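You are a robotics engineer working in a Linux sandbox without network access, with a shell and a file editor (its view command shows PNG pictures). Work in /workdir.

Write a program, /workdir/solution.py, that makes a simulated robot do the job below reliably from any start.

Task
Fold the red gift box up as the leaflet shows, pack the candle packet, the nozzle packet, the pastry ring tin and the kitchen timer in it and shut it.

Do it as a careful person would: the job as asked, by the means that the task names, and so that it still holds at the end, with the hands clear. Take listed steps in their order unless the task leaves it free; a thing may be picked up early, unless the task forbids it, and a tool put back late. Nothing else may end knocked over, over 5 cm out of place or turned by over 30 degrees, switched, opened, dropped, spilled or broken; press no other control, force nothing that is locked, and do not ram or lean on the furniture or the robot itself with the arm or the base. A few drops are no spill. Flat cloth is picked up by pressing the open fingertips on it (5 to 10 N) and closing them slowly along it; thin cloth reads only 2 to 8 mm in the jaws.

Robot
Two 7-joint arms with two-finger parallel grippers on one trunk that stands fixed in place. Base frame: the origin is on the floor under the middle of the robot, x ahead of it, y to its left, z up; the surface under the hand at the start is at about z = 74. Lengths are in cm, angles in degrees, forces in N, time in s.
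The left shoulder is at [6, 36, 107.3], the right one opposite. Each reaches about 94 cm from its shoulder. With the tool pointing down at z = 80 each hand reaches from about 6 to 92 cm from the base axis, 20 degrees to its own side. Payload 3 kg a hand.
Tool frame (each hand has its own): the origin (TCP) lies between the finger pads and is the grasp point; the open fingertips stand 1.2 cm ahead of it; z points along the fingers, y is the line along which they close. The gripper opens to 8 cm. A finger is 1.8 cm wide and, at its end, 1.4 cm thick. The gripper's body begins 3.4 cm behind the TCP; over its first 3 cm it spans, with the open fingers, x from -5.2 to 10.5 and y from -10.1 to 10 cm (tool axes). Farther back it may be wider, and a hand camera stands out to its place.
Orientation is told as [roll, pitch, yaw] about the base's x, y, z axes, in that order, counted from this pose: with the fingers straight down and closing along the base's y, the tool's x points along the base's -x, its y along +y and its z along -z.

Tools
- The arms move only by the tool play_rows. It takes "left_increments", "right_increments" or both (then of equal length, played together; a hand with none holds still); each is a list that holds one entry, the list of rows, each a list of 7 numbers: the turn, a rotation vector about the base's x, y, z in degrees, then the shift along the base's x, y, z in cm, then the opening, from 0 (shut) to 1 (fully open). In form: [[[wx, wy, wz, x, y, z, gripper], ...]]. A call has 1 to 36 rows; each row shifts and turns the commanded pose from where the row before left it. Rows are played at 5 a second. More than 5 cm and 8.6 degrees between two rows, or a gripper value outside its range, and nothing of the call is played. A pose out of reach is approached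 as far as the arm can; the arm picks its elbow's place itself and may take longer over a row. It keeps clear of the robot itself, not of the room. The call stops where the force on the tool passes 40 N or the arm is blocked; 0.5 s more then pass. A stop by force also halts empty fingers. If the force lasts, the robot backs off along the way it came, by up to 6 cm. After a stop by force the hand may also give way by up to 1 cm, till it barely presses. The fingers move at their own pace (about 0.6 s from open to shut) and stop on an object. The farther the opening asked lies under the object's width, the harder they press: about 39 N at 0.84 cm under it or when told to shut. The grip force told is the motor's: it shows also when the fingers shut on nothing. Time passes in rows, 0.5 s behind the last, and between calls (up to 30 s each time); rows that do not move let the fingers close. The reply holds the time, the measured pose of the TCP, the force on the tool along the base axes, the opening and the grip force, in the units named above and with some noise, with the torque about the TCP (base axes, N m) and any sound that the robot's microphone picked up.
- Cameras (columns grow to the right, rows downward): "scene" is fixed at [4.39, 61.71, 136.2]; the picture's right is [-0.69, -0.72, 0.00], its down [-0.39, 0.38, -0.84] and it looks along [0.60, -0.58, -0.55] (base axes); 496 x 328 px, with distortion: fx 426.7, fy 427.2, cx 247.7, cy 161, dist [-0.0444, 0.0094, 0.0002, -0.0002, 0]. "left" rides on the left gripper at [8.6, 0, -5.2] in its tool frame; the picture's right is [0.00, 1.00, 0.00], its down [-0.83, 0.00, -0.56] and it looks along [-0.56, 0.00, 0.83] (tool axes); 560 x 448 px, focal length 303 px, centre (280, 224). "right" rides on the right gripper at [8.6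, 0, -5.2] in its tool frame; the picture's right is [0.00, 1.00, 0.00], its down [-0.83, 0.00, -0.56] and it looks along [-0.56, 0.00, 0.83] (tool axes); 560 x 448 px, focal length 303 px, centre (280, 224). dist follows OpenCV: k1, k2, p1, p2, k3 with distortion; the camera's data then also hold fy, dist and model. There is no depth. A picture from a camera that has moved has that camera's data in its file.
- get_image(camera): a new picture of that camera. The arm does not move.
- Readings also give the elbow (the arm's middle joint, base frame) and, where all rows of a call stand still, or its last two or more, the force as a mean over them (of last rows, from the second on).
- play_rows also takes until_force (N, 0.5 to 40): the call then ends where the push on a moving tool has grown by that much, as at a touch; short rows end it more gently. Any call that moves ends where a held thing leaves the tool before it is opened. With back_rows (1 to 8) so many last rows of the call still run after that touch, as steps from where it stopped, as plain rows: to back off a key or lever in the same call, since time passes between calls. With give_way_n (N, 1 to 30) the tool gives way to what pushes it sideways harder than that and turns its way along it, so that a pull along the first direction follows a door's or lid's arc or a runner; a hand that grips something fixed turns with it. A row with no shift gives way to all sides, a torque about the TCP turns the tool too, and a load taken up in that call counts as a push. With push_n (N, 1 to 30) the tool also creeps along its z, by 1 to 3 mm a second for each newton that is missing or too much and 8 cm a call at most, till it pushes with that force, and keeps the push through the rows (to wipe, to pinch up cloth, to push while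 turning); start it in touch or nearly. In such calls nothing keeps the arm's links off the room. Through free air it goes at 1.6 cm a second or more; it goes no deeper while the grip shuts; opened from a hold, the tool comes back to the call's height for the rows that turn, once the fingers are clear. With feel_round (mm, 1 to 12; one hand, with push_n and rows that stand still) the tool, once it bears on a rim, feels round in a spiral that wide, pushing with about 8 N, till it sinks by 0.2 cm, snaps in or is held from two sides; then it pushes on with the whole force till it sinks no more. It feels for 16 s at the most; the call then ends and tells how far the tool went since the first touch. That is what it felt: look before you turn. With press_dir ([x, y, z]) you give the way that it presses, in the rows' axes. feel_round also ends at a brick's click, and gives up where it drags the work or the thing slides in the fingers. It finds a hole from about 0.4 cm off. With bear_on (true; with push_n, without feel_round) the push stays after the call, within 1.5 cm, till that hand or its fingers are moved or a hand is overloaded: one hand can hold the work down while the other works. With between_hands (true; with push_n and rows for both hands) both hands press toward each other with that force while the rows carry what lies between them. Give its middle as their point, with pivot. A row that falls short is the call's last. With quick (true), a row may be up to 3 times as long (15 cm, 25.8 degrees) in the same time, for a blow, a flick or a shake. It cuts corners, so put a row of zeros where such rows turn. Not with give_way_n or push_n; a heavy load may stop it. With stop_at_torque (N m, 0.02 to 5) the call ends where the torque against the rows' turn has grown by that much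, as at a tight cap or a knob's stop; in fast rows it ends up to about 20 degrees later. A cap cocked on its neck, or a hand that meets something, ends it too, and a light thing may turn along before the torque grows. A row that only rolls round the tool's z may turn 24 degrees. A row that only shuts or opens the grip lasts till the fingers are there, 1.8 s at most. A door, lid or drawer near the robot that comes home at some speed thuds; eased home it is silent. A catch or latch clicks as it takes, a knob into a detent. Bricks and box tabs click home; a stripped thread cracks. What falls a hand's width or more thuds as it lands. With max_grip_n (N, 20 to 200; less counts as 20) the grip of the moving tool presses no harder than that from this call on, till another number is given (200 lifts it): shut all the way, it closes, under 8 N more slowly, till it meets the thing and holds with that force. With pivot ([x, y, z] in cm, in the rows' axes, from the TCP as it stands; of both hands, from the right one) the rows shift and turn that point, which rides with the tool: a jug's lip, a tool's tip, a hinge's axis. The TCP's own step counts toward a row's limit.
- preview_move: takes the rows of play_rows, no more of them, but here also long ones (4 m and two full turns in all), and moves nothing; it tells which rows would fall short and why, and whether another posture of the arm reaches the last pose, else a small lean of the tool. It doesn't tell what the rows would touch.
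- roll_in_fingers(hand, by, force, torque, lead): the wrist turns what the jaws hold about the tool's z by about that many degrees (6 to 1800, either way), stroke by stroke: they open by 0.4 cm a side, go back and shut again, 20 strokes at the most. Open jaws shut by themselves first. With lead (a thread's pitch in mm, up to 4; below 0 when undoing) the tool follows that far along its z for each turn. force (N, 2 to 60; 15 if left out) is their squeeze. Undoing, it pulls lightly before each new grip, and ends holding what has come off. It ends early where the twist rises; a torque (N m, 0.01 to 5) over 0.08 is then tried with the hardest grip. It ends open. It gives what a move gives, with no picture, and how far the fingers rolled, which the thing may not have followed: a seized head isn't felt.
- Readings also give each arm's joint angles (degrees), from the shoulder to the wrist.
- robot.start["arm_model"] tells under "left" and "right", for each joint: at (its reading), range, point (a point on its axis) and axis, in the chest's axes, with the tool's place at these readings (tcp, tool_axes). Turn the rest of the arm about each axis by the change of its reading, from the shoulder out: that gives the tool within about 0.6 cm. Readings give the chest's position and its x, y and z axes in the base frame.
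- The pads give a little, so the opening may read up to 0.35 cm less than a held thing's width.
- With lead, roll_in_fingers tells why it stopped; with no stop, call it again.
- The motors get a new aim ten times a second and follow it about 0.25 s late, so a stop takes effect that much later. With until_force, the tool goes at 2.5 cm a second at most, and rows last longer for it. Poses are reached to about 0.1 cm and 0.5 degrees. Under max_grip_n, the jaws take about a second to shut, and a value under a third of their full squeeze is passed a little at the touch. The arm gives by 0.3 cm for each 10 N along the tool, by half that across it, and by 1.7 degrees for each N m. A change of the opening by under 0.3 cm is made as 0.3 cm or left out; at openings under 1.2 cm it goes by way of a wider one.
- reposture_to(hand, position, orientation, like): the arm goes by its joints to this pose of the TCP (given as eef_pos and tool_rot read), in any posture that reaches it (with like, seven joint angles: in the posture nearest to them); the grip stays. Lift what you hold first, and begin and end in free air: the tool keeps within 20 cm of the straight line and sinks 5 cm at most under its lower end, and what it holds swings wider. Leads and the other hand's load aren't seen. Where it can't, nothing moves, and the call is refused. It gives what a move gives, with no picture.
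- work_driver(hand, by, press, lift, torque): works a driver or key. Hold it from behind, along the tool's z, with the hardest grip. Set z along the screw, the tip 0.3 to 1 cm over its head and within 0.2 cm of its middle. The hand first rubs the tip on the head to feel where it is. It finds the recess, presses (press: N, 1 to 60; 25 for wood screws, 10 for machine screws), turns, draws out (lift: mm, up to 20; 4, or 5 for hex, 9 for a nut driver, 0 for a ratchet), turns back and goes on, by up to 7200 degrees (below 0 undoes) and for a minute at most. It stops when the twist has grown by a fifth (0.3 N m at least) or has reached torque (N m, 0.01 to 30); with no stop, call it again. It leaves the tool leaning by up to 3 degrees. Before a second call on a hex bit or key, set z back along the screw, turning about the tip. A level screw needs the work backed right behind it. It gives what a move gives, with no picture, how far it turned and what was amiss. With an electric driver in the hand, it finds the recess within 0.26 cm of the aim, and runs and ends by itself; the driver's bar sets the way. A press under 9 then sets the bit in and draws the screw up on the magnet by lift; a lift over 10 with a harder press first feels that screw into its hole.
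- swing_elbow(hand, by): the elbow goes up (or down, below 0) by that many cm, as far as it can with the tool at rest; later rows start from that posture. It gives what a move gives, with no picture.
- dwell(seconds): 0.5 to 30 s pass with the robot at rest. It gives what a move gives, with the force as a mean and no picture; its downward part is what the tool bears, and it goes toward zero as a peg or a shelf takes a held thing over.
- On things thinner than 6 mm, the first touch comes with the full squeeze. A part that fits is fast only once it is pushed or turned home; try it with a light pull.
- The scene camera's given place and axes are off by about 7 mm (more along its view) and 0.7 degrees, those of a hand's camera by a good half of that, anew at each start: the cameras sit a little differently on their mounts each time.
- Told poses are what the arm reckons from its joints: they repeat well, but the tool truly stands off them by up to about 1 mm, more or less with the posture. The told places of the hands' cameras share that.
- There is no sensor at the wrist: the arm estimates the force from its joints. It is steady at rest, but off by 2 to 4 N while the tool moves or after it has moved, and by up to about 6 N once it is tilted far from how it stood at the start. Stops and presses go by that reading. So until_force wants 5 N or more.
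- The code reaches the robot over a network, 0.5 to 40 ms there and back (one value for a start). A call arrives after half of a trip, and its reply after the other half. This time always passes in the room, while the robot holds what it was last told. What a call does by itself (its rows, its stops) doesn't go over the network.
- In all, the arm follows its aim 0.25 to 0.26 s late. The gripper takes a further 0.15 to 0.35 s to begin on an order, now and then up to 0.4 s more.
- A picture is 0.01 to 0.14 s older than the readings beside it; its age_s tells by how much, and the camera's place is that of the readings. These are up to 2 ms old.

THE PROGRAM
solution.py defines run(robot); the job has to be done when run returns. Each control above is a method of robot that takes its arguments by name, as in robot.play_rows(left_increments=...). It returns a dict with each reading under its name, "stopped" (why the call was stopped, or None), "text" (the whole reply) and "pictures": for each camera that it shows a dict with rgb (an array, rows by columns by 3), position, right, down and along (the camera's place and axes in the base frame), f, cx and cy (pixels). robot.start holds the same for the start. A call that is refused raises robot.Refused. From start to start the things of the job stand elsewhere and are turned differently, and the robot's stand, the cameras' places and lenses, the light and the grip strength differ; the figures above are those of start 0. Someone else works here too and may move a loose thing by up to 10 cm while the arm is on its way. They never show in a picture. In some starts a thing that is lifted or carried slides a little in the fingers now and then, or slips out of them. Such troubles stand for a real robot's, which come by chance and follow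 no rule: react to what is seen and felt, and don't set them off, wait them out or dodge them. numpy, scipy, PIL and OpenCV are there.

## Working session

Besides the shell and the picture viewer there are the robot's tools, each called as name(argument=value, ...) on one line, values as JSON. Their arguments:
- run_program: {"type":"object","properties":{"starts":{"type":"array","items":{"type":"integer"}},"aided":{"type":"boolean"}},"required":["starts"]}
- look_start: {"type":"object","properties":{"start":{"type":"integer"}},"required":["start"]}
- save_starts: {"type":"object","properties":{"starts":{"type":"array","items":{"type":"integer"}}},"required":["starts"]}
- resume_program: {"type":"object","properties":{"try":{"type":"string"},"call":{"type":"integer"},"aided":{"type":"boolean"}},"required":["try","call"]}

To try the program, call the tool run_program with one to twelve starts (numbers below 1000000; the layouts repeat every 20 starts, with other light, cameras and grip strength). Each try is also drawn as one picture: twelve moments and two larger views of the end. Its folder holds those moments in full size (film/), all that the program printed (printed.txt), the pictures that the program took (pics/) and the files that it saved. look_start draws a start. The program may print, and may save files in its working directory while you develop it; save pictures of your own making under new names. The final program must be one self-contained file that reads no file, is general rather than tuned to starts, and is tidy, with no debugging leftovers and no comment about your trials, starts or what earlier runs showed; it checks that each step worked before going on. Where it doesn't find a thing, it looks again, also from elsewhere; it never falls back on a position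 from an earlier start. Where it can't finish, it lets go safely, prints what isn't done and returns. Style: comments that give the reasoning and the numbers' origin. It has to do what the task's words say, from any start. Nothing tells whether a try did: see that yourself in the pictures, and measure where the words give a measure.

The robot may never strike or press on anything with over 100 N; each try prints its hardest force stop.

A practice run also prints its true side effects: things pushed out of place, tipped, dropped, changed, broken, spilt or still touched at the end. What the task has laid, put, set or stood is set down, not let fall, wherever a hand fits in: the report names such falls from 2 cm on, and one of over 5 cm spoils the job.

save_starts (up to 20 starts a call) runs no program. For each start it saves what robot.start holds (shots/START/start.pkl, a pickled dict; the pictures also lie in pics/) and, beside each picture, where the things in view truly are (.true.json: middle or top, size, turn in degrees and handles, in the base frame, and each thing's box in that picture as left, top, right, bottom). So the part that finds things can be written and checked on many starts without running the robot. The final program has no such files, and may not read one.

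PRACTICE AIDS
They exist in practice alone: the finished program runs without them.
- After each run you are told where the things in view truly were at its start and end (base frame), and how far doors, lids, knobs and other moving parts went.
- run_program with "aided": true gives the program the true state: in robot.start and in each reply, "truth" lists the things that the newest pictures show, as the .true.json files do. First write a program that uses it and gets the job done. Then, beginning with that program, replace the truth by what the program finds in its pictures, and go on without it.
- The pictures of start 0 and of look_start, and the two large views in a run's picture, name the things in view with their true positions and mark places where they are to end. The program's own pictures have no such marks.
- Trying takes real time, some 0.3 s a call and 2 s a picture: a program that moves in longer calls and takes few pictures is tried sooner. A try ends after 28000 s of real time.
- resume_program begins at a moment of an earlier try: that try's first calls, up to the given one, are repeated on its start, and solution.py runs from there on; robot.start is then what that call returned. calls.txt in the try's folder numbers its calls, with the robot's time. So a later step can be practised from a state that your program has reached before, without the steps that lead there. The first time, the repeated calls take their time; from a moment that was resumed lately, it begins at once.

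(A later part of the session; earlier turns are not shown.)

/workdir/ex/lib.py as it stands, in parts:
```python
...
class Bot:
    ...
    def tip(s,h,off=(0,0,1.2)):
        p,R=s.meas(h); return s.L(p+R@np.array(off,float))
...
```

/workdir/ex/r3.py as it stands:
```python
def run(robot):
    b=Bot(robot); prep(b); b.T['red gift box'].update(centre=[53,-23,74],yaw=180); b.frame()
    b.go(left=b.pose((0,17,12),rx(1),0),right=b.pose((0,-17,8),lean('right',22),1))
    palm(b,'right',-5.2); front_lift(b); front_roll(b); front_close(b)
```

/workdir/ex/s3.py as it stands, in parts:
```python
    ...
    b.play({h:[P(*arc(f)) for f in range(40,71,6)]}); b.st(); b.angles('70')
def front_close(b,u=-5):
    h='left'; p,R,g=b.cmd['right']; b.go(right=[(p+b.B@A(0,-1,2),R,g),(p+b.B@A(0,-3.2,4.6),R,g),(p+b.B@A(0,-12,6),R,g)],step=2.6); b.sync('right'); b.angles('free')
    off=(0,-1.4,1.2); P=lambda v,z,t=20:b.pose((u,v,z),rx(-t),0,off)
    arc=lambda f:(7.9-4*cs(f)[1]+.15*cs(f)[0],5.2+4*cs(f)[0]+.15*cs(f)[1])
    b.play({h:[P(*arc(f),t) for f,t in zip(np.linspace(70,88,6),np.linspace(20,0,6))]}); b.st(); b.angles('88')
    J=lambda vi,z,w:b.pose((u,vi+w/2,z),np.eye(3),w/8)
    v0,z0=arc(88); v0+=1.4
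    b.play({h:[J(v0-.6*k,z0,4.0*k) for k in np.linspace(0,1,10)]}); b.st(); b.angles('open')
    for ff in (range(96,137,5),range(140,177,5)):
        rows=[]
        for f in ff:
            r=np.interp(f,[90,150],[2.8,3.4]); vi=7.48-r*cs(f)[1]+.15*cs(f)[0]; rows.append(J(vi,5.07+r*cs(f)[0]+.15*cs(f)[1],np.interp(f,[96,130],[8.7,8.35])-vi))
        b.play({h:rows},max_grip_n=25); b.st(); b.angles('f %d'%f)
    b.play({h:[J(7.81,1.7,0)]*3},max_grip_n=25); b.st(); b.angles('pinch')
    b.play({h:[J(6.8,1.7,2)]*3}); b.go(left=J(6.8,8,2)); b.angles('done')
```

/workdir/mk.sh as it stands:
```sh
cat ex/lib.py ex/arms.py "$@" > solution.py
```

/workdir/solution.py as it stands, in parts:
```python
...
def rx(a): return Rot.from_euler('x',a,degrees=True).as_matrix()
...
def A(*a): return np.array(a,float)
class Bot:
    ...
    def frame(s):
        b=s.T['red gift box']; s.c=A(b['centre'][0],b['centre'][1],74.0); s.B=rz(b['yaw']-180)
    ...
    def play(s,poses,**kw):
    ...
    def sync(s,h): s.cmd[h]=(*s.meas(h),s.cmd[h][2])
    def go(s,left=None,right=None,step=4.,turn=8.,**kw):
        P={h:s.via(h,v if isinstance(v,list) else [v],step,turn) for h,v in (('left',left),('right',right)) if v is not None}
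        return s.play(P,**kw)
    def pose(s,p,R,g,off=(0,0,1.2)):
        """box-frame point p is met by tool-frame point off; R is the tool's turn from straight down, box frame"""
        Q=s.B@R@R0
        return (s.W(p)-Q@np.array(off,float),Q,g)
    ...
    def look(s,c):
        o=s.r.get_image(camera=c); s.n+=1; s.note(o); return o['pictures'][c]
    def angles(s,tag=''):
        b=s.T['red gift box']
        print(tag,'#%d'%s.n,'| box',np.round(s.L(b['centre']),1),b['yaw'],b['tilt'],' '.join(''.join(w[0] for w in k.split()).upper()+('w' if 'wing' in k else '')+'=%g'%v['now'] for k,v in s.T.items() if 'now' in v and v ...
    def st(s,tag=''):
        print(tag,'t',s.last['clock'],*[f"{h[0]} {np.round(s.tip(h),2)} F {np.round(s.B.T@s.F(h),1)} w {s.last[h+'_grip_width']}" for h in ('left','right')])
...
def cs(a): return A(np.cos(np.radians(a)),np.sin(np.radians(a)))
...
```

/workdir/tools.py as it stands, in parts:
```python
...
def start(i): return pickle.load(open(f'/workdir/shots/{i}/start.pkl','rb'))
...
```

resume_program(try="036_start9", call=117, aided=true)

```text
start 9: the program ran to its end; ended at 261 s after 10 calls; force stops 0; side effects: none; picture: runs/038_start9/film.png
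truly, at the start (base frame, cm): red gift box middle [51.3, -20.3, 74.1], turned 175.0 degrees; candle packet middle [52.9, 28.6, 75.4], turned -85.0 degrees; red gift box inside top [51.3, -20.5, 74.3], turned 175.0 degrees; nozzle packet middle [46.8, 14.3, 75.4], turned -80.0 degrees; pastry ring tin middle [45.2, 27.7, 75.4], turned -173.0 degrees; kitchen timer middle [54.5, 15.2, 75.4], turned -173.0 degrees; white goods tray middle [50.0, 21.2, 74.6], turned -173.0 degrees; red gift box right side middle [41.2, -19.4, 74.1], turned to -0.0 degrees (shut 90.0, open 0.0); red gift box back wall middle [50.4, -30.9, 74.1], turned to -0.0 degrees (shut 90.0, open 0.0); red gift box left side middle [61.4, -21.2, 74.1], turned to -0.0 degrees (shut 90.0, open 0.0); red gift box front wall middle [52.2, -9.7, 74.1], turned to -0.0 degrees (shut 90.0, open 0.0); red gift box right back ear middle [40.3, -30.0, 74.1], turned to 0.0 degrees (shut 90.0, open 0.0); red gift box wall top middle [52.5, -6.9, 74.1], turned to -0.0 degrees (shut 90.0, open 0.0); red gift box right front ear middle [42.2, -8.7, 74.1], turned to -0.0 degrees (shut 90.0, open 0.0); red gift box left back ear middle [60.5, -31.7, 74.1], turned to 0.0 degrees (shut 90.0, open 0.0); red gift box left front ear middle [62.3, -10.5, 74.1], turned to -0.0 degrees (shut 90.0, open 0.0)
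truly, at the end (base frame, cm): red gift box middle [53.8, -22.9, 74.2], turned 180.0 degrees; red gift box inside top [53.8, -23.1, 74.3], turned 180.0 degrees; red gift box inner wall middle [53.8, -13.9, 79.9], turned to 43.7 degrees (shut 90.0, open 0.0); red gift box back wall middle [53.7, -33.6, 74.2], turned to 0.0 degrees (shut 90.0, open 0.0); red gift box right front ear middle [48.8, -14.8, 76.9], turned to 84.4 degrees (shut 90.0, open 0.0); red gift box lid middle [53.7, -43.7, 74.1], turned to -0.0 degrees (shut 90.0, open 0.0); red gift box wall top middle [53.8, -11.8, 78.3], turned to 53.3 degrees (shut 90.0, open 0.0); red gift box left back ear middle [58.9, -31.2, 76.8], turned to 81.4 degrees (shut 90.0, open 0.0); red gift box right back ear middle [48.6, -30.8, 76.8], turned to 89.4 degrees (shut 90.0, open 0.0); red gift box front wall middle [53.8, -13.2, 76.1], turned to 51.0 degrees (shut 90.0, open 0.0); red gift box right side middle [45.9, -22.9, 76.6], turned to 84.8 degrees (shut 90.0, open 0.0); red gift box right lid wing middle [44.6, -44.0, 74.2], turned to 0.1 degrees (shut 90.0, open 0.0); red gift box left lid wing middle [62.8, -44.0, 74.2], turned to 0.1 degrees (shut 90.0, open 0.0); red gift box left front ear middle [58.7, -14.8, 76.8], turned to 84.0 degrees (shut 90.0, open 0.0); red gift box lid flap middle [53.7, -53.3, 74.2], turned to 0.1 degrees (shut 90.0, open 0.0); red gift box left side middle [61.6, -22.9, 76.6], turned to 85.9 degrees (shut 90.0, open 0.0)
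truly, parts that move: red gift box right side turns from 90 (shut) to 0 (open) degrees: -0 at the start, -0 to 89.7 on the way, 84.8 at the end; red gift box back wall turns from 90 (shut) to 0 (open) degrees: -0 at the start, -0 to 0.2 on the way, 0 at the end; red gift box left side turns from 90 (shut) to 0 (open) degrees: -0 at the start, -0 to 85.9 on the way, 85.9 at the end; red gift box front wall turns from 90 (shut) to 0 (open) degrees: -0 at the start, -0 to 89.8 on the way, 51 at the end; red gift box right back ear turns from 90 (shut) to 0 (open) degrees: 0 at the start, 0 to 89.6 on the way, 89.4 at the end; red gift box wall top turns from 90 (shut) to 0 (open) degrees: -0 at the start, -0 to 94 on the way, 53.3 at the end; red gift box right front ear turns from 90 (shut) to 0 (open) degrees: -0 at the start, -0 to 89.6 on the way, 84.4 at the end; red gift box left back ear turns from 90 (shut) to 0 (open) degrees: 0 at the start, 0 to 81.5 on the way, 81.4 at the end
start t 246.7 l [-5.07  7.38  2.19] F [-0.1 -6.3  9.5] w 1.95 r [ -0.05 -14.64   6.22] F [ 0.1 -0.1  0.6] w 0.0
 t 248.3 l [-5.02  7.76  2.18] F [ 0.4 -1.8  1.5] w 2.54 r [ -0.04 -14.64   6.21] F [ 0.1 -0.2  0.5] w 0.0
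opened #1 | box [0.  0.6 0.2] 180.0 0 RFE=89.5 IW=63.3 FW=88.3 WT=89.4 RS=89.1 LBE=81.5 RBE=89.5
 t 250.2 l [-5.01  7.75  2.27] F [ 1.1 -0.7  3.1] w 1.88 r [ -0.04 -14.64   6.21] F [ 0.1 -0.2  0.6] w 0.0
w 1.5 grip 11.2 #2 | box [0.1 0.3 0.2] -180.0 0 RFE=89.5 IW=71.3 FW=88.7 WT=90.4 RS=89.2 LBE=81.5 RBE=89.5
 t 251.8 l [-4.99  7.71  2.27] F [ 1.9 -1.3  3.8] w 1.78 r [ -0.04 -14.64   6.21] F [ 0.  -0.2  0.6] w 0.0
w 1.1 grip 22.8 #3 | box [0.1 0.3 0.2] -180.0 0 RFE=89.6 IW=77.9 FW=89.8 WT=85 RS=89 LBE=81.5 RBE=89.5
 t 253.1 l [-5.    7.71  2.27] F [ 1.8 -1.1  3.9] w 1.75 r [ -0.04 -14.64   6.21] F [ 0.  -0.2  0.6] w 0.0
w 0.7 grip 22.7 #4 | box [0.1 0.3 0.2] -180.0 0 RFE=89.6 IW=78.6 FW=89.8 WT=84.5 RS=89 LBE=81.5 RBE=89.5
 t 254.4 l [-5.    7.72  2.27] F [ 1.7 -1.1  3.8] w 1.75 r [ -0.04 -14.64   6.21] F [ 0.1 -0.2  0.7] w 0.0
w 0 grip 22.1 #5 | box [0.1 0.3 0.2] -180.0 0 RFE=89.6 IW=79.3 FW=89.8 WT=84 RS=89 LBE=81.5 RBE=89.5
 t 256.1 l [-5.11  7.74  2.18] F [ 2.1 -1.3 -0.5] w 3.96 r [ -0.04 -14.64   6.21] F [ 0.1 -0.2  0.6] w 0.0
opened #7 | box [0.1 0.6 0.2] 180.0 0 RFE=89.4 IW=62.9 FW=87.4 WT=81.4 RS=88.8 LBE=81.4 RBE=89.5
done #9 | box [0.1 0.1 0.2] 180.0 0 RFE=84.4 IW=43.7 FW=51 WT=53.3 RS=84.8 LBE=81.4 RBE=89.4
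```

```bash
cd /workdir
python - <<'E'
s=open('ex/s3.py').read()
i=s.index('def front_close')
s=s[:i]+'''def front_close(b,u=-5):
    h='left'
    def C(f,r):
        wt=np.interp(f,[70,90,120,150],[45,57,66,69]); c,n=cs(f)
        return 8.15-.67*cs(wt)[1]-r*n+.15*c,5.07+.67*cs(wt)[0]+r*c+.15*n
    P=lambda v,z,t=0:b.pose((u,v,z),rx(-t),0)
    b.play({h:[P(*(A(*C(70,r))-A(0,.25)),20) for r in np.linspace(2.7,4.2,6)]}); b.st(); b.angles('slid')
    p,R,g=b.cmd['right']; b.go(right=[(p+b.B@A(0,-1,2),R,g),(p+b.B@A(0,-3.2,4.6),R,g),(p+b.B@A(0,-12,6),R,g)],step=2.6); b.sync('right'); b.angles('free')
    b.play({h:[P(*(A(*C(f,4.2))-A(0,.2)),t) for f,t in zip(np.linspace(70,86,6),np.linspace(20,0,6))]}); b.st(); b.angles('86')
    J=lambda vi,z,w:b.pose((u,vi+w/2,z),np.eye(3),w/8)
    def lead(rows): return [(p,R,rows[min(i+1,len(rows)-1)][2]) for i,(p,R,g) in enumerate(rows)]
    v0,z0=C(86,4.2); z0-=.2
    b.play({h:lead([J(v0,z0,(8.8-v0)*k) for k in np.linspace(0,1,16)])},max_grip_n=200); b.st(); b.angles('open')
    for ff in (range(90,121,3),range(123,151,3),range(153,181,3)):
        rows=[]
        for f in ff:
            vi,z=C(f,np.interp(f,[90,170],[4.2,3.95])); z-=np.interp(f,[90,150],[.2,0]); rows.append(J(vi,z,np.interp(f,[99,120],[8.8,8.25])-vi))
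        b.play({h:lead(rows)}); b.st(); b.angles('f %d grip %g'%(f,b.last['left_gripper_force']))
    b.play({h:[J(7.81,z,0)]*4}); b.st(); b.angles('pinch')
    b.go(left=J(7.81,.3,0),step=.25,until_force=12); b.st(); b.angles('down'); b.sync(h); p,R,g=b.cmd[h]
    b.play({h:[(p,R,.5)]*4}); b.angles('opened'); b.go(left=(p+A(0,0,8),R,.5)); b.angles('done')
'''
open('ex/s3.py','w').write(s)
E
sh mk.sh ex/s2.py ex/s3.py ex/r3.py; python fake.py solution.py 9 | tail -30 | cut -c1-200
cat > ex/r2.py <<'E'
def run(robot):
    b=Bot(robot); b.frame()
    b.cmd['left']=b.pose((-5,7.9-4*cs(70)[1]+.15*cs(70)[0],5.2+4*cs(70)[0]+.15*cs(70)[1]),rx(-20),0,(0,-1.4,1.2))
    front_close(b); b.look('left')
E
sh mk.sh ex/s2.py ex/s3.py ex/r2.py
```

```text
up #23 | box [0. 0. 0.] 180 0 
 t 48.7 l [-5.    7.39  8.01] F [0. 0. 0.] w 0.0 r [ 0.  -2.5  0.3] F [0. 0. 0.] w 0.0
up #24 | box [0. 0. 0.] 180 0 
 t 50.4 l [-5.    5.51  6.23] F [0. 0. 0.] w 0.0 r [ 0.  -2.5  0.3] F [0. 0. 0.] w 0.0
70 #25 | box [0. 0. 0.] 180 0 
  CLEAR 26 (1.4, 8, 7)
 t 52.1 l [-5.    3.78  6.87] F [0. 0. 0.] w 0.0 r [ 0.  -2.5  0.3] F [0. 0. 0.] w 0.0
slid #26 | box [0. 0. 0.] 180 0 
free #27 | box [0. 0. 0.] 180 0 
 t 55.7 l [-5.    3.42  5.7 ] F [0. 0. 0.] w 0.0 r [  0.  -14.5   6.3] F [0. 0. 0.] w 0.0
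86 #28 | box [0. 0. 0.] 180 0 
 t 59.4 l [-5.    6.11  5.7 ] F [0. 0. 0.] w 5.375441163167775 r [  0.  -14.5   6.3] F [0. 0. 0.] w 0.0
open #29 | box [0. 0. 0.] 180 0 
 t 62.1 l [-5.    6.08  3.32] F [0. 0. 0.] w 4.343192270910395 r [  0.  -14.5   6.3] F [0. 0. 0.] w 0.0
f 120 grip 0 #30 | box [0. 0. 0.] 180 0 
 t 64.6 l [-5.    6.82  1.91] F [0. 0. 0.] w 2.8616526963207907 r [  0.  -14.5   6.3] F [0. 0. 0.] w 0.0
f 150 grip 0 #31 | box [0. 0. 0.] 180 0 
 t 67.1 l [-5.    7.81  1.36] F [0. 0. 0.] w 0.8754988857531263 r [  0.  -14.5   6.3] F [0. 0. 0.] w 0.0
f 180 grip 0 #32 | box [0. 0. 0.] 180 0 
 t 68.4 l [-5.    7.81  1.36] F [0. 0. 0.] w 0.0 r [  0.  -14.5   6.3] F [0. 0. 0.] w 0.0
pinch #33 | box [0. 0. 0.] 180 0 
 t 69.9 l [-5.    7.81  0.3 ] F [0. 0. 0.] w 0.0 r [  0.  -14.5   6.3] F [0. 0. 0.] w 0.0
down #34 | box [0. 0. 0.] 180 0 
opened #35 | box [0. 0. 0.] 180 0 
done #36 | box [0. 0. 0.] 180 0 
  call 18 clear (2.9, 8, 11) short {'l': np.float64(0.0)} limit {'l': 58, 'r': 27}
  call 25 clear (2.6, 8, 7) short {'l': np.float64(0.0)} limit {'l': 51, 'r': 27}
  call 26 clear (1.4, 8, 7) short {'l': np.float64(0.0)} limit {'l': 53, 'r': 27}
  call 27 clear (1.9, 8, 7) short {'r': np.float64(0.0)} limit {'l': 53, 'r': 31}
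calls 36 time 72
```

resume_program(try="036_start9", call=111, aided=true)

```text
start 9: the program ran to its end; ended at 258 s after 12 calls; force stops 0; side effects: none; picture: runs/039_start9/film.png
truly, at the start (base frame, cm): red gift box middle [51.3, -20.3, 74.1], turned 175.0 degrees; candle packet middle [52.9, 28.6, 75.4], turned -85.0 degrees; red gift box inside top [51.3, -20.5, 74.3], turned 175.0 degrees; nozzle packet middle [46.8, 14.3, 75.4], turned -80.0 degrees; pastry ring tin middle [45.2, 27.7, 75.4], turned -173.0 degrees; kitchen timer middle [54.5, 15.2, 75.4], turned -173.0 degrees; white goods tray middle [50.0, 21.2, 74.6], turned -173.0 degrees; red gift box right side middle [41.2, -19.4, 74.1], turned to -0.0 degrees (shut 90.0, open 0.0); red gift box back wall middle [50.4, -30.9, 74.1], turned to -0.0 degrees (shut 90.0, open 0.0); red gift box left side middle [61.4, -21.2, 74.1], turned to -0.0 degrees (shut 90.0, open 0.0); red gift box front wall middle [52.2, -9.7, 74.1], turned to -0.0 degrees (shut 90.0, open 0.0); red gift box right back ear middle [40.3, -30.0, 74.1], turned to 0.0 degrees (shut 90.0, open 0.0); red gift box wall top middle [52.5, -6.9, 74.1], turned to -0.0 degrees (shut 90.0, open 0.0); red gift box right front ear middle [42.2, -8.7, 74.1], turned to -0.0 degrees (shut 90.0, open 0.0); red gift box left back ear middle [60.5, -31.7, 74.1], turned to 0.0 degrees (shut 90.0, open 0.0); red gift box left front ear middle [62.3, -10.5, 74.1], turned to -0.0 degrees (shut 90.0, open 0.0)
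truly, at the end (base frame, cm): red gift box middle [53.5, -23.1, 74.2], turned 180.0 degrees; red gift box inside top [53.5, -23.2, 74.3], turned 180.0 degrees; red gift box inner wall middle [53.6, -14.0, 80.0], turned to 44.1 degrees (shut 90.0, open 0.0); red gift box right front ear middle [48.6, -15.0, 76.8], turned to 84.7 degrees (shut 90.0, open 0.0); red gift box back wall middle [53.5, -33.7, 74.2], turned to -0.0 degrees (shut 90.0, open 0.0); red gift box wall top middle [53.6, -11.9, 78.3], turned to 51.8 degrees (shut 90.0, open 0.0); red gift box lid middle [53.5, -43.8, 74.1], turned to 0.0 degrees (shut 90.0, open 0.0); red gift box left back ear middle [58.6, -31.3, 76.8], turned to 81.4 degrees (shut 90.0, open 0.0); red gift box right back ear middle [48.4, -30.9, 76.8], turned to 89.4 degrees (shut 90.0, open 0.0); red gift box front wall middle [53.6, -13.3, 76.1], turned to 51.2 degrees (shut 90.0, open 0.0); red gift box right side middle [45.7, -23.0, 76.6], turned to 85.0 degrees (shut 90.0, open 0.0); red gift box left front ear middle [58.5, -14.9, 76.8], turned to 84.2 degrees (shut 90.0, open 0.0); red gift box left lid wing middle [62.6, -44.1, 74.2], turned to 0.1 degrees (shut 90.0, open 0.0); red gift box right lid wing middle [44.4, -44.1, 74.2], turned to 0.1 degrees (shut 90.0, open 0.0); red gift box lid flap middle [53.5, -53.4, 74.2], turned to 0.1 degrees (shut 90.0, open 0.0); red gift box left side middle [61.4, -23.1, 76.6], turned to 86.1 degrees (shut 90.0, open 0.0)
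truly, parts that move: red gift box right side turns from 90 (shut) to 0 (open) degrees: -0 at the start, -0 to 145.8 on the way, 85 at the end; red gift box back wall turns from 90 (shut) to 0 (open) degrees: -0 at the start, -0.2 to 0.1 on the way, -0 at the end; red gift box left side turns from 90 (shut) to 0 (open) degrees: -0 at the start, -0 to 148.4 on the way, 86.1 at the end; red gift box front wall turns from 90 (shut) to 0 (open) degrees: -0 at the start, -0 to 92.4 on the way, 51.2 at the end; red gift box right back ear turns from 90 (shut) to 0 (open) degrees: 0 at the start, -21.7 to 155.5 on the way, 89.4 at the end; red gift box wall top turns from 90 (shut) to 0 (open) degrees: -0 at the start, -0.1 to 97.2 on the way, 51.8 at the end; red gift box right front ear turns from 90 (shut) to 0 (open) degrees: -0 at the start, -7.2 to 146 on the way, 84.7 at the end; red gift box left back ear turns from 90 (shut) to 0 (open) degrees: 0 at the start, -27.9 to 141.7 on the way, 81.4 at the end
  CLEAR 1 (1.5, 8, 7)
 t 236.8 l [-5.1   4.03  6.92] F [2.3 2.8 2.9] w 0.0 r [ 0.15 -2.57  1.06] F [-0.5 -2.8 20.7] w 0.0
slid #1 | box [0.  0.  0.1] -180.0 0 RFE=106.7 IW=23.3 WT=44.6 RBE=90 LBE=81.9 FW=92.4 RS=81.8 LS=80.1 LFE=103.5
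free #2 | box [ 0.1 -0.3  0.1] -180.0 0 RFE=96.3 IW=23.9 WT=44.5 RBE=90 LBE=81.8 FW=91.1 RS=81.8 LFE=98.7
 t 240.4 l [-5.03  3.53  5.87] F [0.6 0.9 6.2] w 0.0 r [  0.03 -14.47   6.27] F [ 0.1 -1.3 -1.1] w 0.0
86 #3 | box [ 0.1 -0.3  0.1] -180.0 0 RFE=97.5 IW=34.9 WT=51 RBE=89.9 LBE=81.8 FW=91.2 RS=82.5 LFE=99.9
 t 244.5 l [-5.04  6.18  5.81] F [ 0.8 -2.6  2.2] w 5.35 r [  0.03 -14.48   6.27] F [ 0.1 -1.3 -1.2] w 0.0
open #4 | box [ 0.1 -0.9  0.1] -179.0 0 RFE=88.6 IW=31.6 WT=61.1 RBE=89.8 LBE=81.7 FW=83.8 RS=83.5 LFE=88.6
 t 247.2 l [-5.05  6.23  3.39] F [ 1.5 -1.   5.8] w 4.32 r [  0.03 -14.48   6.27] F [ 0.2 -1.2 -1.2] w 0.0
f 120 grip 0.2 #5 | box [ 0.1 -0.4  0.1] -179.0 0 RFE=90.6 IW=44.3 WT=79.8 RBE=89.7 LBE=81.6 FW=87.8 RS=88 LFE=90.6
 t 249.7 l [-5.04  6.85  2.09] F [ 0.9 -2.3  6.1] w 2.87 r [  0.03 -14.47   6.27] F [ 0.1 -1.2 -1.1] w 0.0
f 150 grip 1.3 #6 | box [-0.  -0.1  0.2] -180.0 0 RFE=89.6 IW=50.6 WT=97.2 RBE=89.7 LBE=81.6 FW=88.9 RS=90 LFE=89.6
 t 252.2 l [-5.04  7.65  1.75] F [ 1.6 -5.6 10. ] w 1.91 r [  0.02 -14.48   6.27] F [-0.  -1.3 -1.1] w 0.0
f 180 grip 18.3 #7 | box [0.  0.2 0.1] 180.0 0 RFE=89.5 IW=76.3 WT=87 RBE=89.6 LBE=81.6 FW=88.9 RS=89 LFE=89.5
 t 253.6 l [-5.04  7.66  1.75] F [ 1.6 -5.5  9.9] w 1.91 r [  0.02 -14.48   6.27] F [-0.  -1.2 -1.1] w 0.0
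pinch #8 | box [0.  0.2 0.1] 180.0 0 RFE=89.5 IW=77.1 WT=86.4 RBE=89.6 LBE=81.6 FW=88.9 RS=89 LFE=89.5
 t 254.9 l [-4.98  7.73  1.82] F [1.7 0.1 3.3] w 1.68 r [  0.02 -14.48   6.27] F [ 0.2 -0.9 -0.7] w 0.0
down #9 | box [0.1 0.2 0.2] 180.0 0 RFE=89.6 IW=87.3 WT=79.3 RBE=89.6 LBE=81.6 FW=89.3 RS=88.6 LFE=89.6
opened #10 | box [0.  0.9 0.2] 179.0 0 RFE=89.4 IW=70.4 WT=75.8 RBE=89.6 LBE=81.5 FW=87.3 RS=88.4 LFE=89.4
done #11 | box [-0.2  0.1  0.2] 180.0 0 RFE=84.8 IW=44.1 WT=51.8 RBE=89.4 LBE=81.4 FW=51.3 RS=85 LFE=84.2
```

```bash
cd /workdir && grep -h -i "gripper_force\|grip " runs/*/printed.txt | sort | uniq -c | sort -rn | head -20; python - <<'E'
import pickle
for i in (0,9):
    s=pickle.load(open(f'shots/{i}/start.pkl','rb')); print([k for k in s]); print(s['text'][:1500])
E
```

```text
      2 right_gripper_force: 0.1
      2 right_gripper_force: 0.0
      2 left_gripper_force: 17.5
      1 w 1.5 grip 11.2 #2 | box [0.1 0.3 0.2] -180.0 0 RFE=89.5 IW=71.3 FW=88.7 WT=90.4 RS=89.2 LBE=81.5 RBE=89.5
      1 w 1.1 grip 22.8 #3 | box [0.1 0.3 0.2] -180.0 0 RFE=89.6 IW=77.9 FW=89.8 WT=85 RS=89 LBE=81.5 RBE=89.5
      1 w 0.7 grip 22.7 #4 | box [0.1 0.3 0.2] -180.0 0 RFE=89.6 IW=78.6 FW=89.8 WT=84.5 RS=89 LBE=81.5 RBE=89.5
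      1 w 0 grip 22.1 #5 | box [0.1 0.3 0.2] -180.0 0 RFE=89.6 IW=79.3 FW=89.8 WT=84 RS=89 LBE=81.5 RBE=89.5
      1 right_gripper_force: 17.0
      1 left_gripper_force: 17.7
      1 left_gripper_force: 16.8
      1 left_gripper_force: 0.1
      1 f 180 grip 18.3 #7 | box [0.  0.2 0.1] 180.0 0 RFE=89.5 IW=76.3 WT=87 RBE=89.6 LBE=81.6 FW=88.9 RS=89 LFE=89.5
      1 f 150 grip 1.3 #6 | box [-0.  -0.1  0.2] -180.0 0 RFE=89.6 IW=50.6 WT=97.2 RBE=89.7 LBE=81.6 FW=88.9 RS=90 LFE=89.6
      1 f 120 grip 0.2 #5 | box [ 0.1 -0.4  0.1] -179.0 0 RFE=90.6 IW=44.3 WT=79.8 RBE=89.7 LBE=81.6 FW=87.8 RS=88 LFE=90.6
      1 dict_keys(['stopped', 'text', 'clock', 'left_eef_pos', 'left_tool_rot', 'left_ft_force', 'left_torque', 'left_grip_width', 'left_gripper_force', 'left_joint angles', 'left_elbow', 'right_eef_pos', 'right_tool_rot', 'right_ft_force', 'right_torque', 'right_grip_width', 'right_gripper_force', 'right_joint angles', 'right_elbow', "left joints allow a turn about the tool's z of", "right joints allow a turn about the tool's z of", 'chest position', 'chest axes', 'truth', 'pictures']) dict_keys([]) 2.051509380340576
['stopped', 'text', 'clock', 'left_eef_pos', 'left_tool_rot', 'left_ft_force', 'left_torque', 'left_grip_width', 'left_gripper_force', 'left_joint angles', 'left_elbow', 'right_eef_pos', 'right_tool_rot', 'right_ft_force', 'right_torque', 'right_grip_width', 'right_gripper_force', 'right_joint angles', 'right_elbow', 'chest position', 'chest axes', 'pictures', 'arm_model']
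clock: 0.0
left_eef_pos: [56.3, 39.19, 102.88]
left_tool_rot: [0.0, 0.0, 0.0]
left_ft_force: [0.0, 0.0, 0.0]
left_torque: [0.0, 0.0, 0.0]
left_grip_width: 7.99
left_gripper_force: 0.2
left_joint angles: [-3.0, -4.6, -0.6, 130.6, -0.1, 54.0, -3.6]
left_elbow: [11.6, 36.4, 139.51]
right_eef_pos: [67.68, -12.66, 101.93]
right_tool_rot: [0.0, 0.1, 0.0]
right_ft_force: [0.0, 0.0, 0.0]
right_torque: [0.0, 0.0, 0.0]
right_grip_width: 7.99
right_gripper_force: 0.0
right_joint angles: [17.0, 21.9, 4.3, 96.4, -1.8, 61.8, 21.9]
right_elbow: [24.41, -29.69, 133.51]
chest position: [-0.01, 0.02, 107.31]
chest axes: [[1.0, 0.0, 0.0], [0.0, 1.0, 0.0], [0.0, 0.0, 1.0]]
['stopped', 'text', 'clock', 'left_eef_pos', 'left_tool_rot', 'left_ft_force', 'left_torque', 'left_grip_width', 'left_gripper_force', 'left_joint angles', 'left_elbow', 'right_eef_pos', 'right_tool_rot', 'right_ft_force', 'right_torque', 'right_grip_width', 'right_gripper_force', 'right_joint angles', 'right_elbow', 'chest position', 'chest axes', 'pictures', 'arm_model']
clock: 0.0
left_eef_pos: [51.41, 21.94, 98.03]
left_tool_rot: [0.0, 0.0, 0.1]
left_ft_force: [0.0, 0.0, 0.0]
left_torque: [0.0, 0.0, 0.0]
left_grip_width: 7.99
left_gripper_force: 0.0
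left_joint angles: [9.7, -5.1, 7.5, 139.1, 0.9, 46.0, 16.6]
left_elbow: [11.11, 34.0, 139.51]
right_eef_pos: [50.09, -21.03, 105.31]
right_tool_rot: [0.0, 0.0, 0.1]
right_ft_force: [0.0, 0.0, 0.0]
right_torque: [0.0, 0.0, 0.0]
right_grip_width: 7.99
right_gripper_force: 0.1
right_joint angles: [11.3, -12.9, 7.1, 135.7, 1.9, 57.1, 17.2]
right_elbow: [6.7, -34.8, 139.89]
chest position: [-0.0, 0.01, 107.3]
chest axes: [[1.0, 0.0004, 0.0], [-0.0004, 1.0, 0.0], [0.0, 0.0, 1.0]]
```

```bash
cd /workdir && python - <<'E'
s=open('ex/s3.py').read()
i=s.index('def front_close')
s=s[:i]+'''def front_close(b,u=-5,r0=4.7):
    h='left'
    def C(f,r):
        wt=np.interp(f,[70,90,120,150],[45,57,66,69]); c,n=cs(f)
        return 8.15-.67*cs(wt)[1]-r*n+.15*c,5.07+.67*cs(wt)[0]+r*c+.15*n
    P=lambda v,z,t=0:b.pose((u,v,z),rx(-t),0)
    def pr(t): b.st(); b.angles(t+' grip %g'%b.last['left_gripper_force'])
    b.play({h:[P(*(A(*C(70,r))-A(0,.15)),20) for r in np.linspace(2.7,r0,6)]}); pr('slid')
    p,R,g=b.cmd['right']; b.go(right=[(p+b.B@A(0,-1,2),R,g),(p+b.B@A(0,-3.2,4.6),R,g),(p+b.B@A(0,-12,6),R,g)],step=2.6); b.sync('right')
    b.play({h:[P(*(A(*C(f,r0))-A(0,.2)),t) for f,t in zip(np.linspace(70,86,6),np.linspace(20,0,6))]}); pr('86')
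    J=lambda vi,z,w:b.pose((u,vi+w/2,z),np.eye(3),w/8)
    def lead(rows): return [(p,R,rows[min(i+1,len(rows)-1)][2]) for i,(p,R,g) in enumerate(rows)]
    v0,z0=C(86,r0); z0-=.2
    b.play({h:lead([J(v0,z0,(8.8-v0)*k) for k in np.linspace(0,1,16)])},max_grip_n=200); pr('open')
    w=8.8-v0
    b.play({h:[J(v0,z,w) for z in np.linspace(z0,4.2,6)]}); pr('down'); z=4.2
    while b.last['left_gripper_force']<4 and w>3.5:
        w-=.3; b.play({h:[J(v0+(8.8-v0-w)/2,z,w)]*2}); pr('w %.1f'%w)
    w=b.last['left_grip_width']; z=b.tip(h)[2]; vo=b.tip(h)[1]+w/2
    r1=np.hypot(w-.8,5.35-z); f1=90+np.degrees(np.arctan2(5.35-z,w-.8)); print('r,f',r1,f1)
    for ff in np.array_split(np.arange(f1+3,181,3),6):
        rows=[]
        for f in ff:
            vi,z=C(f,r1-np.interp(f,[f1,160],[0.1,.5])); z-=np.interp(f,[90,150],[.2,0]); rows.append(J(vo-(8.25-vi),z,8.25-vi))
        b.play({h:lead(rows)}); pr('f %d'%f)
    p,R,g=b.cmd[h]; b.play({h:[(p,R,0)]*4}); pr('pinch')
    b.go(left=(p+A(0,0,.3),R,0)); pr('up')
    b.go(left=(p-A(0,0,1.2),R,0),step=.25,until_force=12); pr('down'); b.sync(h); p,R,g=b.cmd[h]
    b.play({h:[(p,R,.5)]*4}); b.angles('opened'); b.go(left=(p+A(0,0,8),R,.5)); b.angles('done')
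'''
open('ex/s3.py','w').write(s)
E
sh mk.sh ex/s2.py ex/s3.py ex/r2.py
```

```text
(no output)
```

resume_program(try="036_start9", call=111, aided=true)

```text
start 9: the program ran to its end; ended at 272 s after 25 calls; force stops 0; side effects: none; picture: runs/040_start9/film.png
truly, at the start (base frame, cm): red gift box middle [51.3, -20.3, 74.1], turned 175.0 degrees; candle packet middle [52.9, 28.6, 75.4], turned -85.0 degrees; red gift box inside top [51.3, -20.5, 74.3], turned 175.0 degrees; nozzle packet middle [46.8, 14.3, 75.4], turned -80.0 degrees; pastry ring tin middle [45.2, 27.7, 75.4], turned -173.0 degrees; kitchen timer middle [54.5, 15.2, 75.4], turned -173.0 degrees; white goods tray middle [50.0, 21.2, 74.6], turned -173.0 degrees; red gift box right side middle [41.2, -19.4, 74.1], turned to -0.0 degrees (shut 90.0, open 0.0); red gift box back wall middle [50.4, -30.9, 74.1], turned to -0.0 degrees (shut 90.0, open 0.0); red gift box left side middle [61.4, -21.2, 74.1], turned to -0.0 degrees (shut 90.0, open 0.0); red gift box front wall middle [52.2, -9.7, 74.1], turned to -0.0 degrees (shut 90.0, open 0.0); red gift box right back ear middle [40.3, -30.0, 74.1], turned to 0.0 degrees (shut 90.0, open 0.0); red gift box wall top middle [52.5, -6.9, 74.1], turned to -0.0 degrees (shut 90.0, open 0.0); red gift box right front ear middle [42.2, -8.7, 74.1], turned to -0.0 degrees (shut 90.0, open 0.0); red gift box left back ear middle [60.5, -31.7, 74.1], turned to 0.0 degrees (shut 90.0, open 0.0); red gift box left front ear middle [62.3, -10.5, 74.1], turned to -0.0 degrees (shut 90.0, open 0.0)
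truly, at the end (base frame, cm): red gift box middle [53.6, -23.1, 74.2], turned 180.0 degrees; red gift box inside top [53.6, -23.3, 74.3], turned 180.0 degrees; red gift box inner wall middle [53.6, -14.0, 80.1], turned to 34.6 degrees (shut 90.0, open 0.0); red gift box back wall middle [53.6, -33.7, 74.2], turned to -0.0 degrees (shut 90.0, open 0.0); red gift box lid middle [53.5, -43.8, 74.1], turned to 0.0 degrees (shut 90.0, open 0.0); red gift box left back ear middle [58.7, -31.4, 76.8], turned to 81.6 degrees (shut 90.0, open 0.0); red gift box right front ear middle [48.6, -15.0, 76.9], turned to 84.4 degrees (shut 90.0, open 0.0); red gift box right back ear middle [48.4, -30.9, 76.8], turned to 89.6 degrees (shut 90.0, open 0.0); red gift box wall top middle [53.6, -12.0, 78.3], turned to 56.2 degrees (shut 90.0, open 0.0); red gift box front wall middle [53.6, -13.4, 76.1], turned to 51.3 degrees (shut 90.0, open 0.0); red gift box right side middle [45.7, -23.1, 76.6], turned to 84.8 degrees (shut 90.0, open 0.0); red gift box left lid wing middle [62.6, -44.2, 74.2], turned to 0.1 degrees (shut 90.0, open 0.0); red gift box right lid wing middle [44.4, -44.1, 74.2], turned to 0.1 degrees (shut 90.0, open 0.0); red gift box left front ear middle [58.5, -15.0, 76.8], turned to 84.1 degrees (shut 90.0, open 0.0); red gift box lid flap middle [53.5, -53.5, 74.2], turned to 0.0 degrees (shut 90.0, open 0.0); red gift box left side middle [61.4, -23.1, 76.6], turned to 86.0 degrees (shut 90.0, open 0.0)
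truly, parts that move: red gift box right side turns from 90 (shut) to 0 (open) degrees: -0 at the start, -0 to 90.1 on the way, 84.8 at the end; red gift box back wall turns from 90 (shut) to 0 (open) degrees: -0 at the start, -0 to -0 on the way, -0 at the end; red gift box left side turns from 90 (shut) to 0 (open) degrees: -0 at the start, -0 to 86 on the way, 86 at the end; red gift box front wall turns from 90 (shut) to 0 (open) degrees: -0 at the start, -0 to 92.1 on the way, 51.3 at the end; red gift box right back ear turns from 90 (shut) to 0 (open) degrees: 0 at the start, 0 to 90 on the way, 89.6 at the end; red gift box wall top turns from 90 (shut) to 0 (open) degrees: -0 at the start, -0 to 97.3 on the way, 56.2 at the end; red gift box right front ear turns from 90 (shut) to 0 (open) degrees: -0 at the start, -0 to 104.1 on the way, 84.4 at the end; red gift box left back ear turns from 90 (shut) to 0 (open) degrees: 0 at the start, 0 to 81.9 on the way, 81.6 at the end
 [-4.98  6.03  4.3 ] F [ 2.5 -0.5  1.3] w 3.56 r [ -0.01 -14.46   6.25] F [-0.3 -0.5  0.2] w 0.0
w 3.5 grip 2.4 #13 | box [ 0.1 -0.4  0.1] -180.0 0 RFE=94.6 IW=39.2 WT=72 RBE=89.7 LBE=81.6 FW=90.5 RS=87.1 LFE=94.6
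r,f 2.9529782947434637 110.82839006605202
 t 257.8 l [-5.04  6.32  4.07] F [-1.5 -2.3  3.3] w 3.23 r [ -0.02 -14.46   6.25] F [-0.4 -0.6  0.3] w 0.0
f 122 grip 2.3 #14 | box [-0.  -0.5  0.1] -179.0 0 RFE=91.7 IW=39.9 WT=78.8 RBE=89.7 LBE=81.6 FW=88.5 RS=87.9 LFE=91.7
 t 259.1 l [-5.04  6.51  3.77] F [ 2.  -2.2  7. ] w 2.77 r [ -0.02 -14.46   6.25] F [-0.3 -0.6  0.2] w 0.0
f 134 grip 2.4 #15 | box [-0.  -0.5  0.1] -180.0 0 RFE=91.1 IW=40 WT=88.1 RBE=89.7 LBE=81.6 FW=88.7 RS=88.9 LFE=91.1
 t 261.0 l [-5.04  6.71  3.52] F [ 2.7 -2.1  5.9] w 2.38 r [ -0.02 -14.46   6.25] F [-0.3 -0.7  0.1] w 0.0
f 146 grip 3.2 #16 | box [-0.  -0.5  0.1] -180.0 0 RFE=90.5 IW=40.6 WT=97.1 RBE=89.7 LBE=81.6 FW=88.9 RS=90.1 LFE=90.3
 t 262.6 l [-5.06  6.92  3.36] F [ 1.5 -3.9  4.5] w 1.98 r [ -0.02 -14.46   6.25] F [-0.3 -0.6  0.1] w 0.0
f 158 grip 4.9 #17 | box [-0.  -0.5  0.2] -180.0 0 RFE=89.6 IW=51.2 WT=97.3 RBE=89.7 LBE=81.6 FW=88.9 RS=90.1 LFE=89.6
 t 264.4 l [-5.05  7.12  3.3 ] F [-1.4 -6.   8. ] w 1.58 r [ -0.02 -14.46   6.25] F [-0.3 -0.6  0.2] w 0.0
f 170 grip 10.3 #18 | box [-0.  -0.5  0.2] -180.0 0 RFE=89.5 IW=62.2 WT=96.8 RBE=89.7 LBE=81.6 FW=88.8 RS=90.1 LFE=89.5
 t 265.5 l [-5.06  7.29  3.29] F [ 0.7 -3.9  6.5] w 1.55 r [ -0.02 -14.45   6.25] F [-0.3 -0.5  0.3] w 0.0
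f 179 grip 22.4 #19 | box [-0.  -0.3  0.1] -180.0 0 RFE=89.5 IW=62.8 WT=96.5 RBE=89.7 LBE=81.6 FW=88.8 RS=90.1 LFE=89.5
 t 266.8 l [-5.06  7.31  3.3 ] F [ 0.5 -2.9  7.6] w 1.55 r [ -0.02 -14.46   6.25] F [-0.4 -0.6  0.3] w 0.0
pinch grip 22.2 #20 | box [-0.  -0.3  0.2] 180.0 0 RFE=89.5 IW=62.9 WT=96.4 RBE=89.7 LBE=81.6 FW=88.8 RS=90.1 LFE=89.5
 t 267.5 l [-5.03  7.44  3.3 ] F [ 0.9 -3.   3.2] w 1.55 r [ -0.02 -14.46   6.25] F [-0.4 -0.6  0.3] w 0.0
up grip 22.2 #21 | box [-0.  -0.2  0.1] 180.0 0 RFE=89.5 IW=63 WT=96.3 RBE=89.7 LBE=81.6 FW=88.8 RS=90 LFE=89.5
 t 268.9 l [-4.99  7.46  3.32] F [-0.7 -2.2  1.4] w 1.52 r [ -0.02 -14.45   6.25] F [-0.3 -1.6  0.1] w 0.0
down grip 22.1 #22 | box [-0.  -0.2  0.2] 180.0 0 RFE=89.5 IW=63.3 WT=96.1 RBE=89.7 LBE=81.6 FW=88.8 RS=89.9 LFE=89.5
opened #23 | box [-0.1  0.1  0.1] 180.0 0 RFE=89.4 IW=46.9 WT=84.6 RBE=89.6 LBE=81.6 FW=86.3 RS=89.4 LFE=89.4
done #24 | box [-0.1  0.1  0.2] 180.0 0 RFE=84.4 IW=34.6 WT=56.2 RBE=89.6 LBE=81.6 FW=51.3 RS=84.8 LFE=84.1
```

```bash
cd /workdir && head -30 runs/040*/printed.txt | cut -c1-150
```

```text
  CLEAR 1 (1.1, 8, 7)
 t 236.8 l [-5.06  3.48  7.22] F [2.7 2.7 1.7] w 0.0 r [ 0.16 -2.57  1.06] F [-1.8 -3.1 23.4] w 0.0
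slid grip 18.1 #1 | box [0.  0.  0.1] -180.0 0 RFE=104.1 IW=22.7 WT=44.5 RBE=90 LBE=81.9 FW=92.1 RS=81.9 LS=80 LFE=101
 t 240.4 l [-5.06  3.03  5.88] F [2.6 1.  6.1] w 0.0 r [ -0.02 -14.46   6.25] F [-0.3 -0.6  0.2] w 0.0
86 grip 17.5 #3 | box [-0.  -0.2  0.1] -179.0 0 RFE=97.3 IW=34.1 WT=51.7 RBE=89.9 LBE=81.8 FW=91 RS=82.6 LFE=99.8
 t 244.5 l [-5.03  6.01  5.83] F [-0.1 -1.9  2.2] w 5.91 r [ -0.02 -14.46   6.25] F [-0.3 -0.6  0.1] w 0.0
open grip 0.4 #4 | box [ 0.1 -0.8  0.2] -179.0 0 RFE=88.5 IW=31.3 WT=61.5 RBE=89.8 LBE=81.7 FW=83.6 RS=83.5 LFE=88.5
 t 246.2 l [-5.03  5.98  4.31] F [-0.3 -2.4  2.9] w 5.91 r [ -0.01 -14.46   6.24] F [-0.2 -0.7  0.1] w 0.0
down grip 0.4 #5 | box [ 0.1 -0.7  0.1] -179.0 0 RFE=89.1 IW=41.7 WT=68.6 RBE=89.8 LBE=81.7 FW=85.3 RS=86 LFE=89
 t 247.6 l [-5.03  5.96  4.29] F [ 1.1 -2.9  4.4] w 5.64 r [ -0.02 -14.46   6.25] F [-0.4 -0.6  0.2] w 0.0
w 5.6 grip 0.1 #6 | box [ 0.1 -0.6  0.1] -179.0 0 RFE=89 IW=41.3 WT=69.2 RBE=89.7 LBE=81.7 FW=85.3 RS=86 LFE=89
 t 249.0 l [-5.03  5.97  4.26] F [ 2.2 -2.7  3.9] w 5.25 r [ -0.02 -14.46   6.25] F [-0.3 -0.6  0.3] w 0.0
w 5.3 grip 0.9 #7 | box [-0.  -0.4  0.1] -179.0 0 RFE=89.1 IW=41.2 WT=69.7 RBE=89.7 LBE=81.7 FW=85.5 RS=86.1 LFE=89
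 t 249.9 l [-5.03  5.94  4.33] F [-0.1 -3.   2.4] w 4.95 r [ -0.02 -14.46   6.25] F [-0.3 -0.6  0.2] w 0.0
w 5.0 grip 0.3 #8 | box [-0.  -0.3  0.1] -179.0 0 RFE=89 IW=40.1 WT=69.9 RBE=89.7 LBE=81.6 FW=85.2 RS=86.1 LFE=89
 t 250.9 l [-5.    6.01  4.3 ] F [-1.4 -2.9  3.1] w 4.72 r [ -0.02 -14.46   6.25] F [-0.4 -0.6  0.3] w 0.0
w 4.7 grip 1.1 #9 | box [ 0.1 -0.3  0.1] -179.0 0 RFE=89.5 IW=39.9 WT=70.4 RBE=89.7 LBE=81.6 FW=85.9 RS=86.2 LFE=89.5
 t 251.8 l [-4.99  6.01  4.29] F [-2.1 -1.6  4.9] w 4.49 r [ -0.02 -14.46   6.25] F [-0.4 -0.6  0.2] w 0.0
w 4.4 grip 2.2 #10 | box [ 0.1 -0.3  0.1] -179.0 0 RFE=90.7 IW=39.9 WT=70.5 RBE=89.7 LBE=81.6 FW=86.9 RS=86.4 LFE=90.7
 t 253.1 l [-4.99  6.    4.28] F [-2.  -1.6  4.9] w 4.16 r [ -0.02 -14.46   6.25] F [-0.3 -0.5  0.2] w 0.0
w 4.1 grip 1.5 #11 | box [ 0.1 -0.3  0.1] -179.0 0 RFE=92.5 IW=39.7 WT=70.7 RBE=89.7 LBE=81.6 FW=88.5 RS=86.6 LFE=92.5
 t 254.5 l [-4.99  6.01  4.28] F [-2.  -1.4  4.9] w 3.86 r [ -0.02 -14.46   6.25] F [-0.3 -0.6  0.2] w 0.0
w 3.8 grip 1.9 #12 | box [ 0.1 -0.3  0.1] -179.0 0 RFE=94 IW=39.5 WT=71.1 RBE=89.7 LBE=81.6 FW=89.8 RS=86.8 LFE=94
 t 255.9 l [-4.98  6.03  4.3 ] F [ 2.5 -0.5  1.3] w 3.56 r [ -0.01 -14.46   6.25] F [-0.3 -0.5  0.2] w 0.0
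w 3.5 grip 2.4 #13 | box [ 0.1 -0.4  0.1] -180.0 0 RFE=94.6 IW=39.2 WT=72 RBE=89.7 LBE=81.6 FW=90.5 RS=87.1 LFE=94.6
r,f 2.9529782947434637 110.82839006605202
 t 257.8 l [-5.04  6.32  4.07] F [-1.5 -2.3  3.3] w 3.23 r [ -0.02 -14.46   6.25] F [-0.4 -0.6  0.3] w 0.0
f 122 grip 2.3 #14 | box [-0.  -0.5  0.1] -179.0 0 RFE=91.7 IW=39.9 WT=78.8 RBE=89.7 LBE=81.6 FW=88.5 RS=87.9 LFE=91.7
 t 259.1 l [-5.04  6.51  3.77] F [ 2.  -2.2  7. ] w 2.77 r [ -0.02 -14.46   6.25] F [-0.3 -0.6  0.2] w 0.0
f 134 grip 2.4 #15 | box [-0.  -0.5  0.1] -180.0 0 RFE=91.1 IW=40 WT=88.1 RBE=89.7 LBE=81.6 FW=88.7 RS=88.9 LFE=91.1
```

```bash
cd /workdir
cat > ex/r2.py <<'E'
def run(robot):
    b=Bot(robot); b.frame(); h='left'
    def pr(t): b.st(); b.angles(t+' grip %g'%b.last['left_gripper_force'])
    u=b.tip(h)[0]
    J=lambda z,w,t=0,vo=8.3:b.pose((u,vo-w/2,z),rx(-t),w/8)
    b.go(left=J(.8,3.5),step=.3,max_grip_n=200); pr('low')
    b.sync(h); b.go(left=J(1.0,3.5)); pr('relaxed')
    b.play({h:[(*J(1.0,w)[:2],max(0,w-.9)/8) for w in np.linspace(3.5,1.5,8)]}); pr('closing')
    b.play({h:[(*J(1.0,1.3)[:2],0)]*4}); pr('pinch')
    for k in range(3):
        if b.last['left_grip_width']<1.2: break
        for t in (-4,4):
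            b.play({h:[(*J(1.0,1.3,t)[:2],0)]*3}); pr('twist %d'%t)
    b.go(left=(*J(1.0,1.2)[:2],0))
    p,R,g=b.cmd[h]
    b.play({h:[(p,R,.5)]*4}); b.angles('opened'); b.go(left=(p+A(0,0,8),R,.5)); b.angles('done')
E
sh mk.sh ex/s2.py ex/s3.py ex/r2.py
```

```text
(no output)
```

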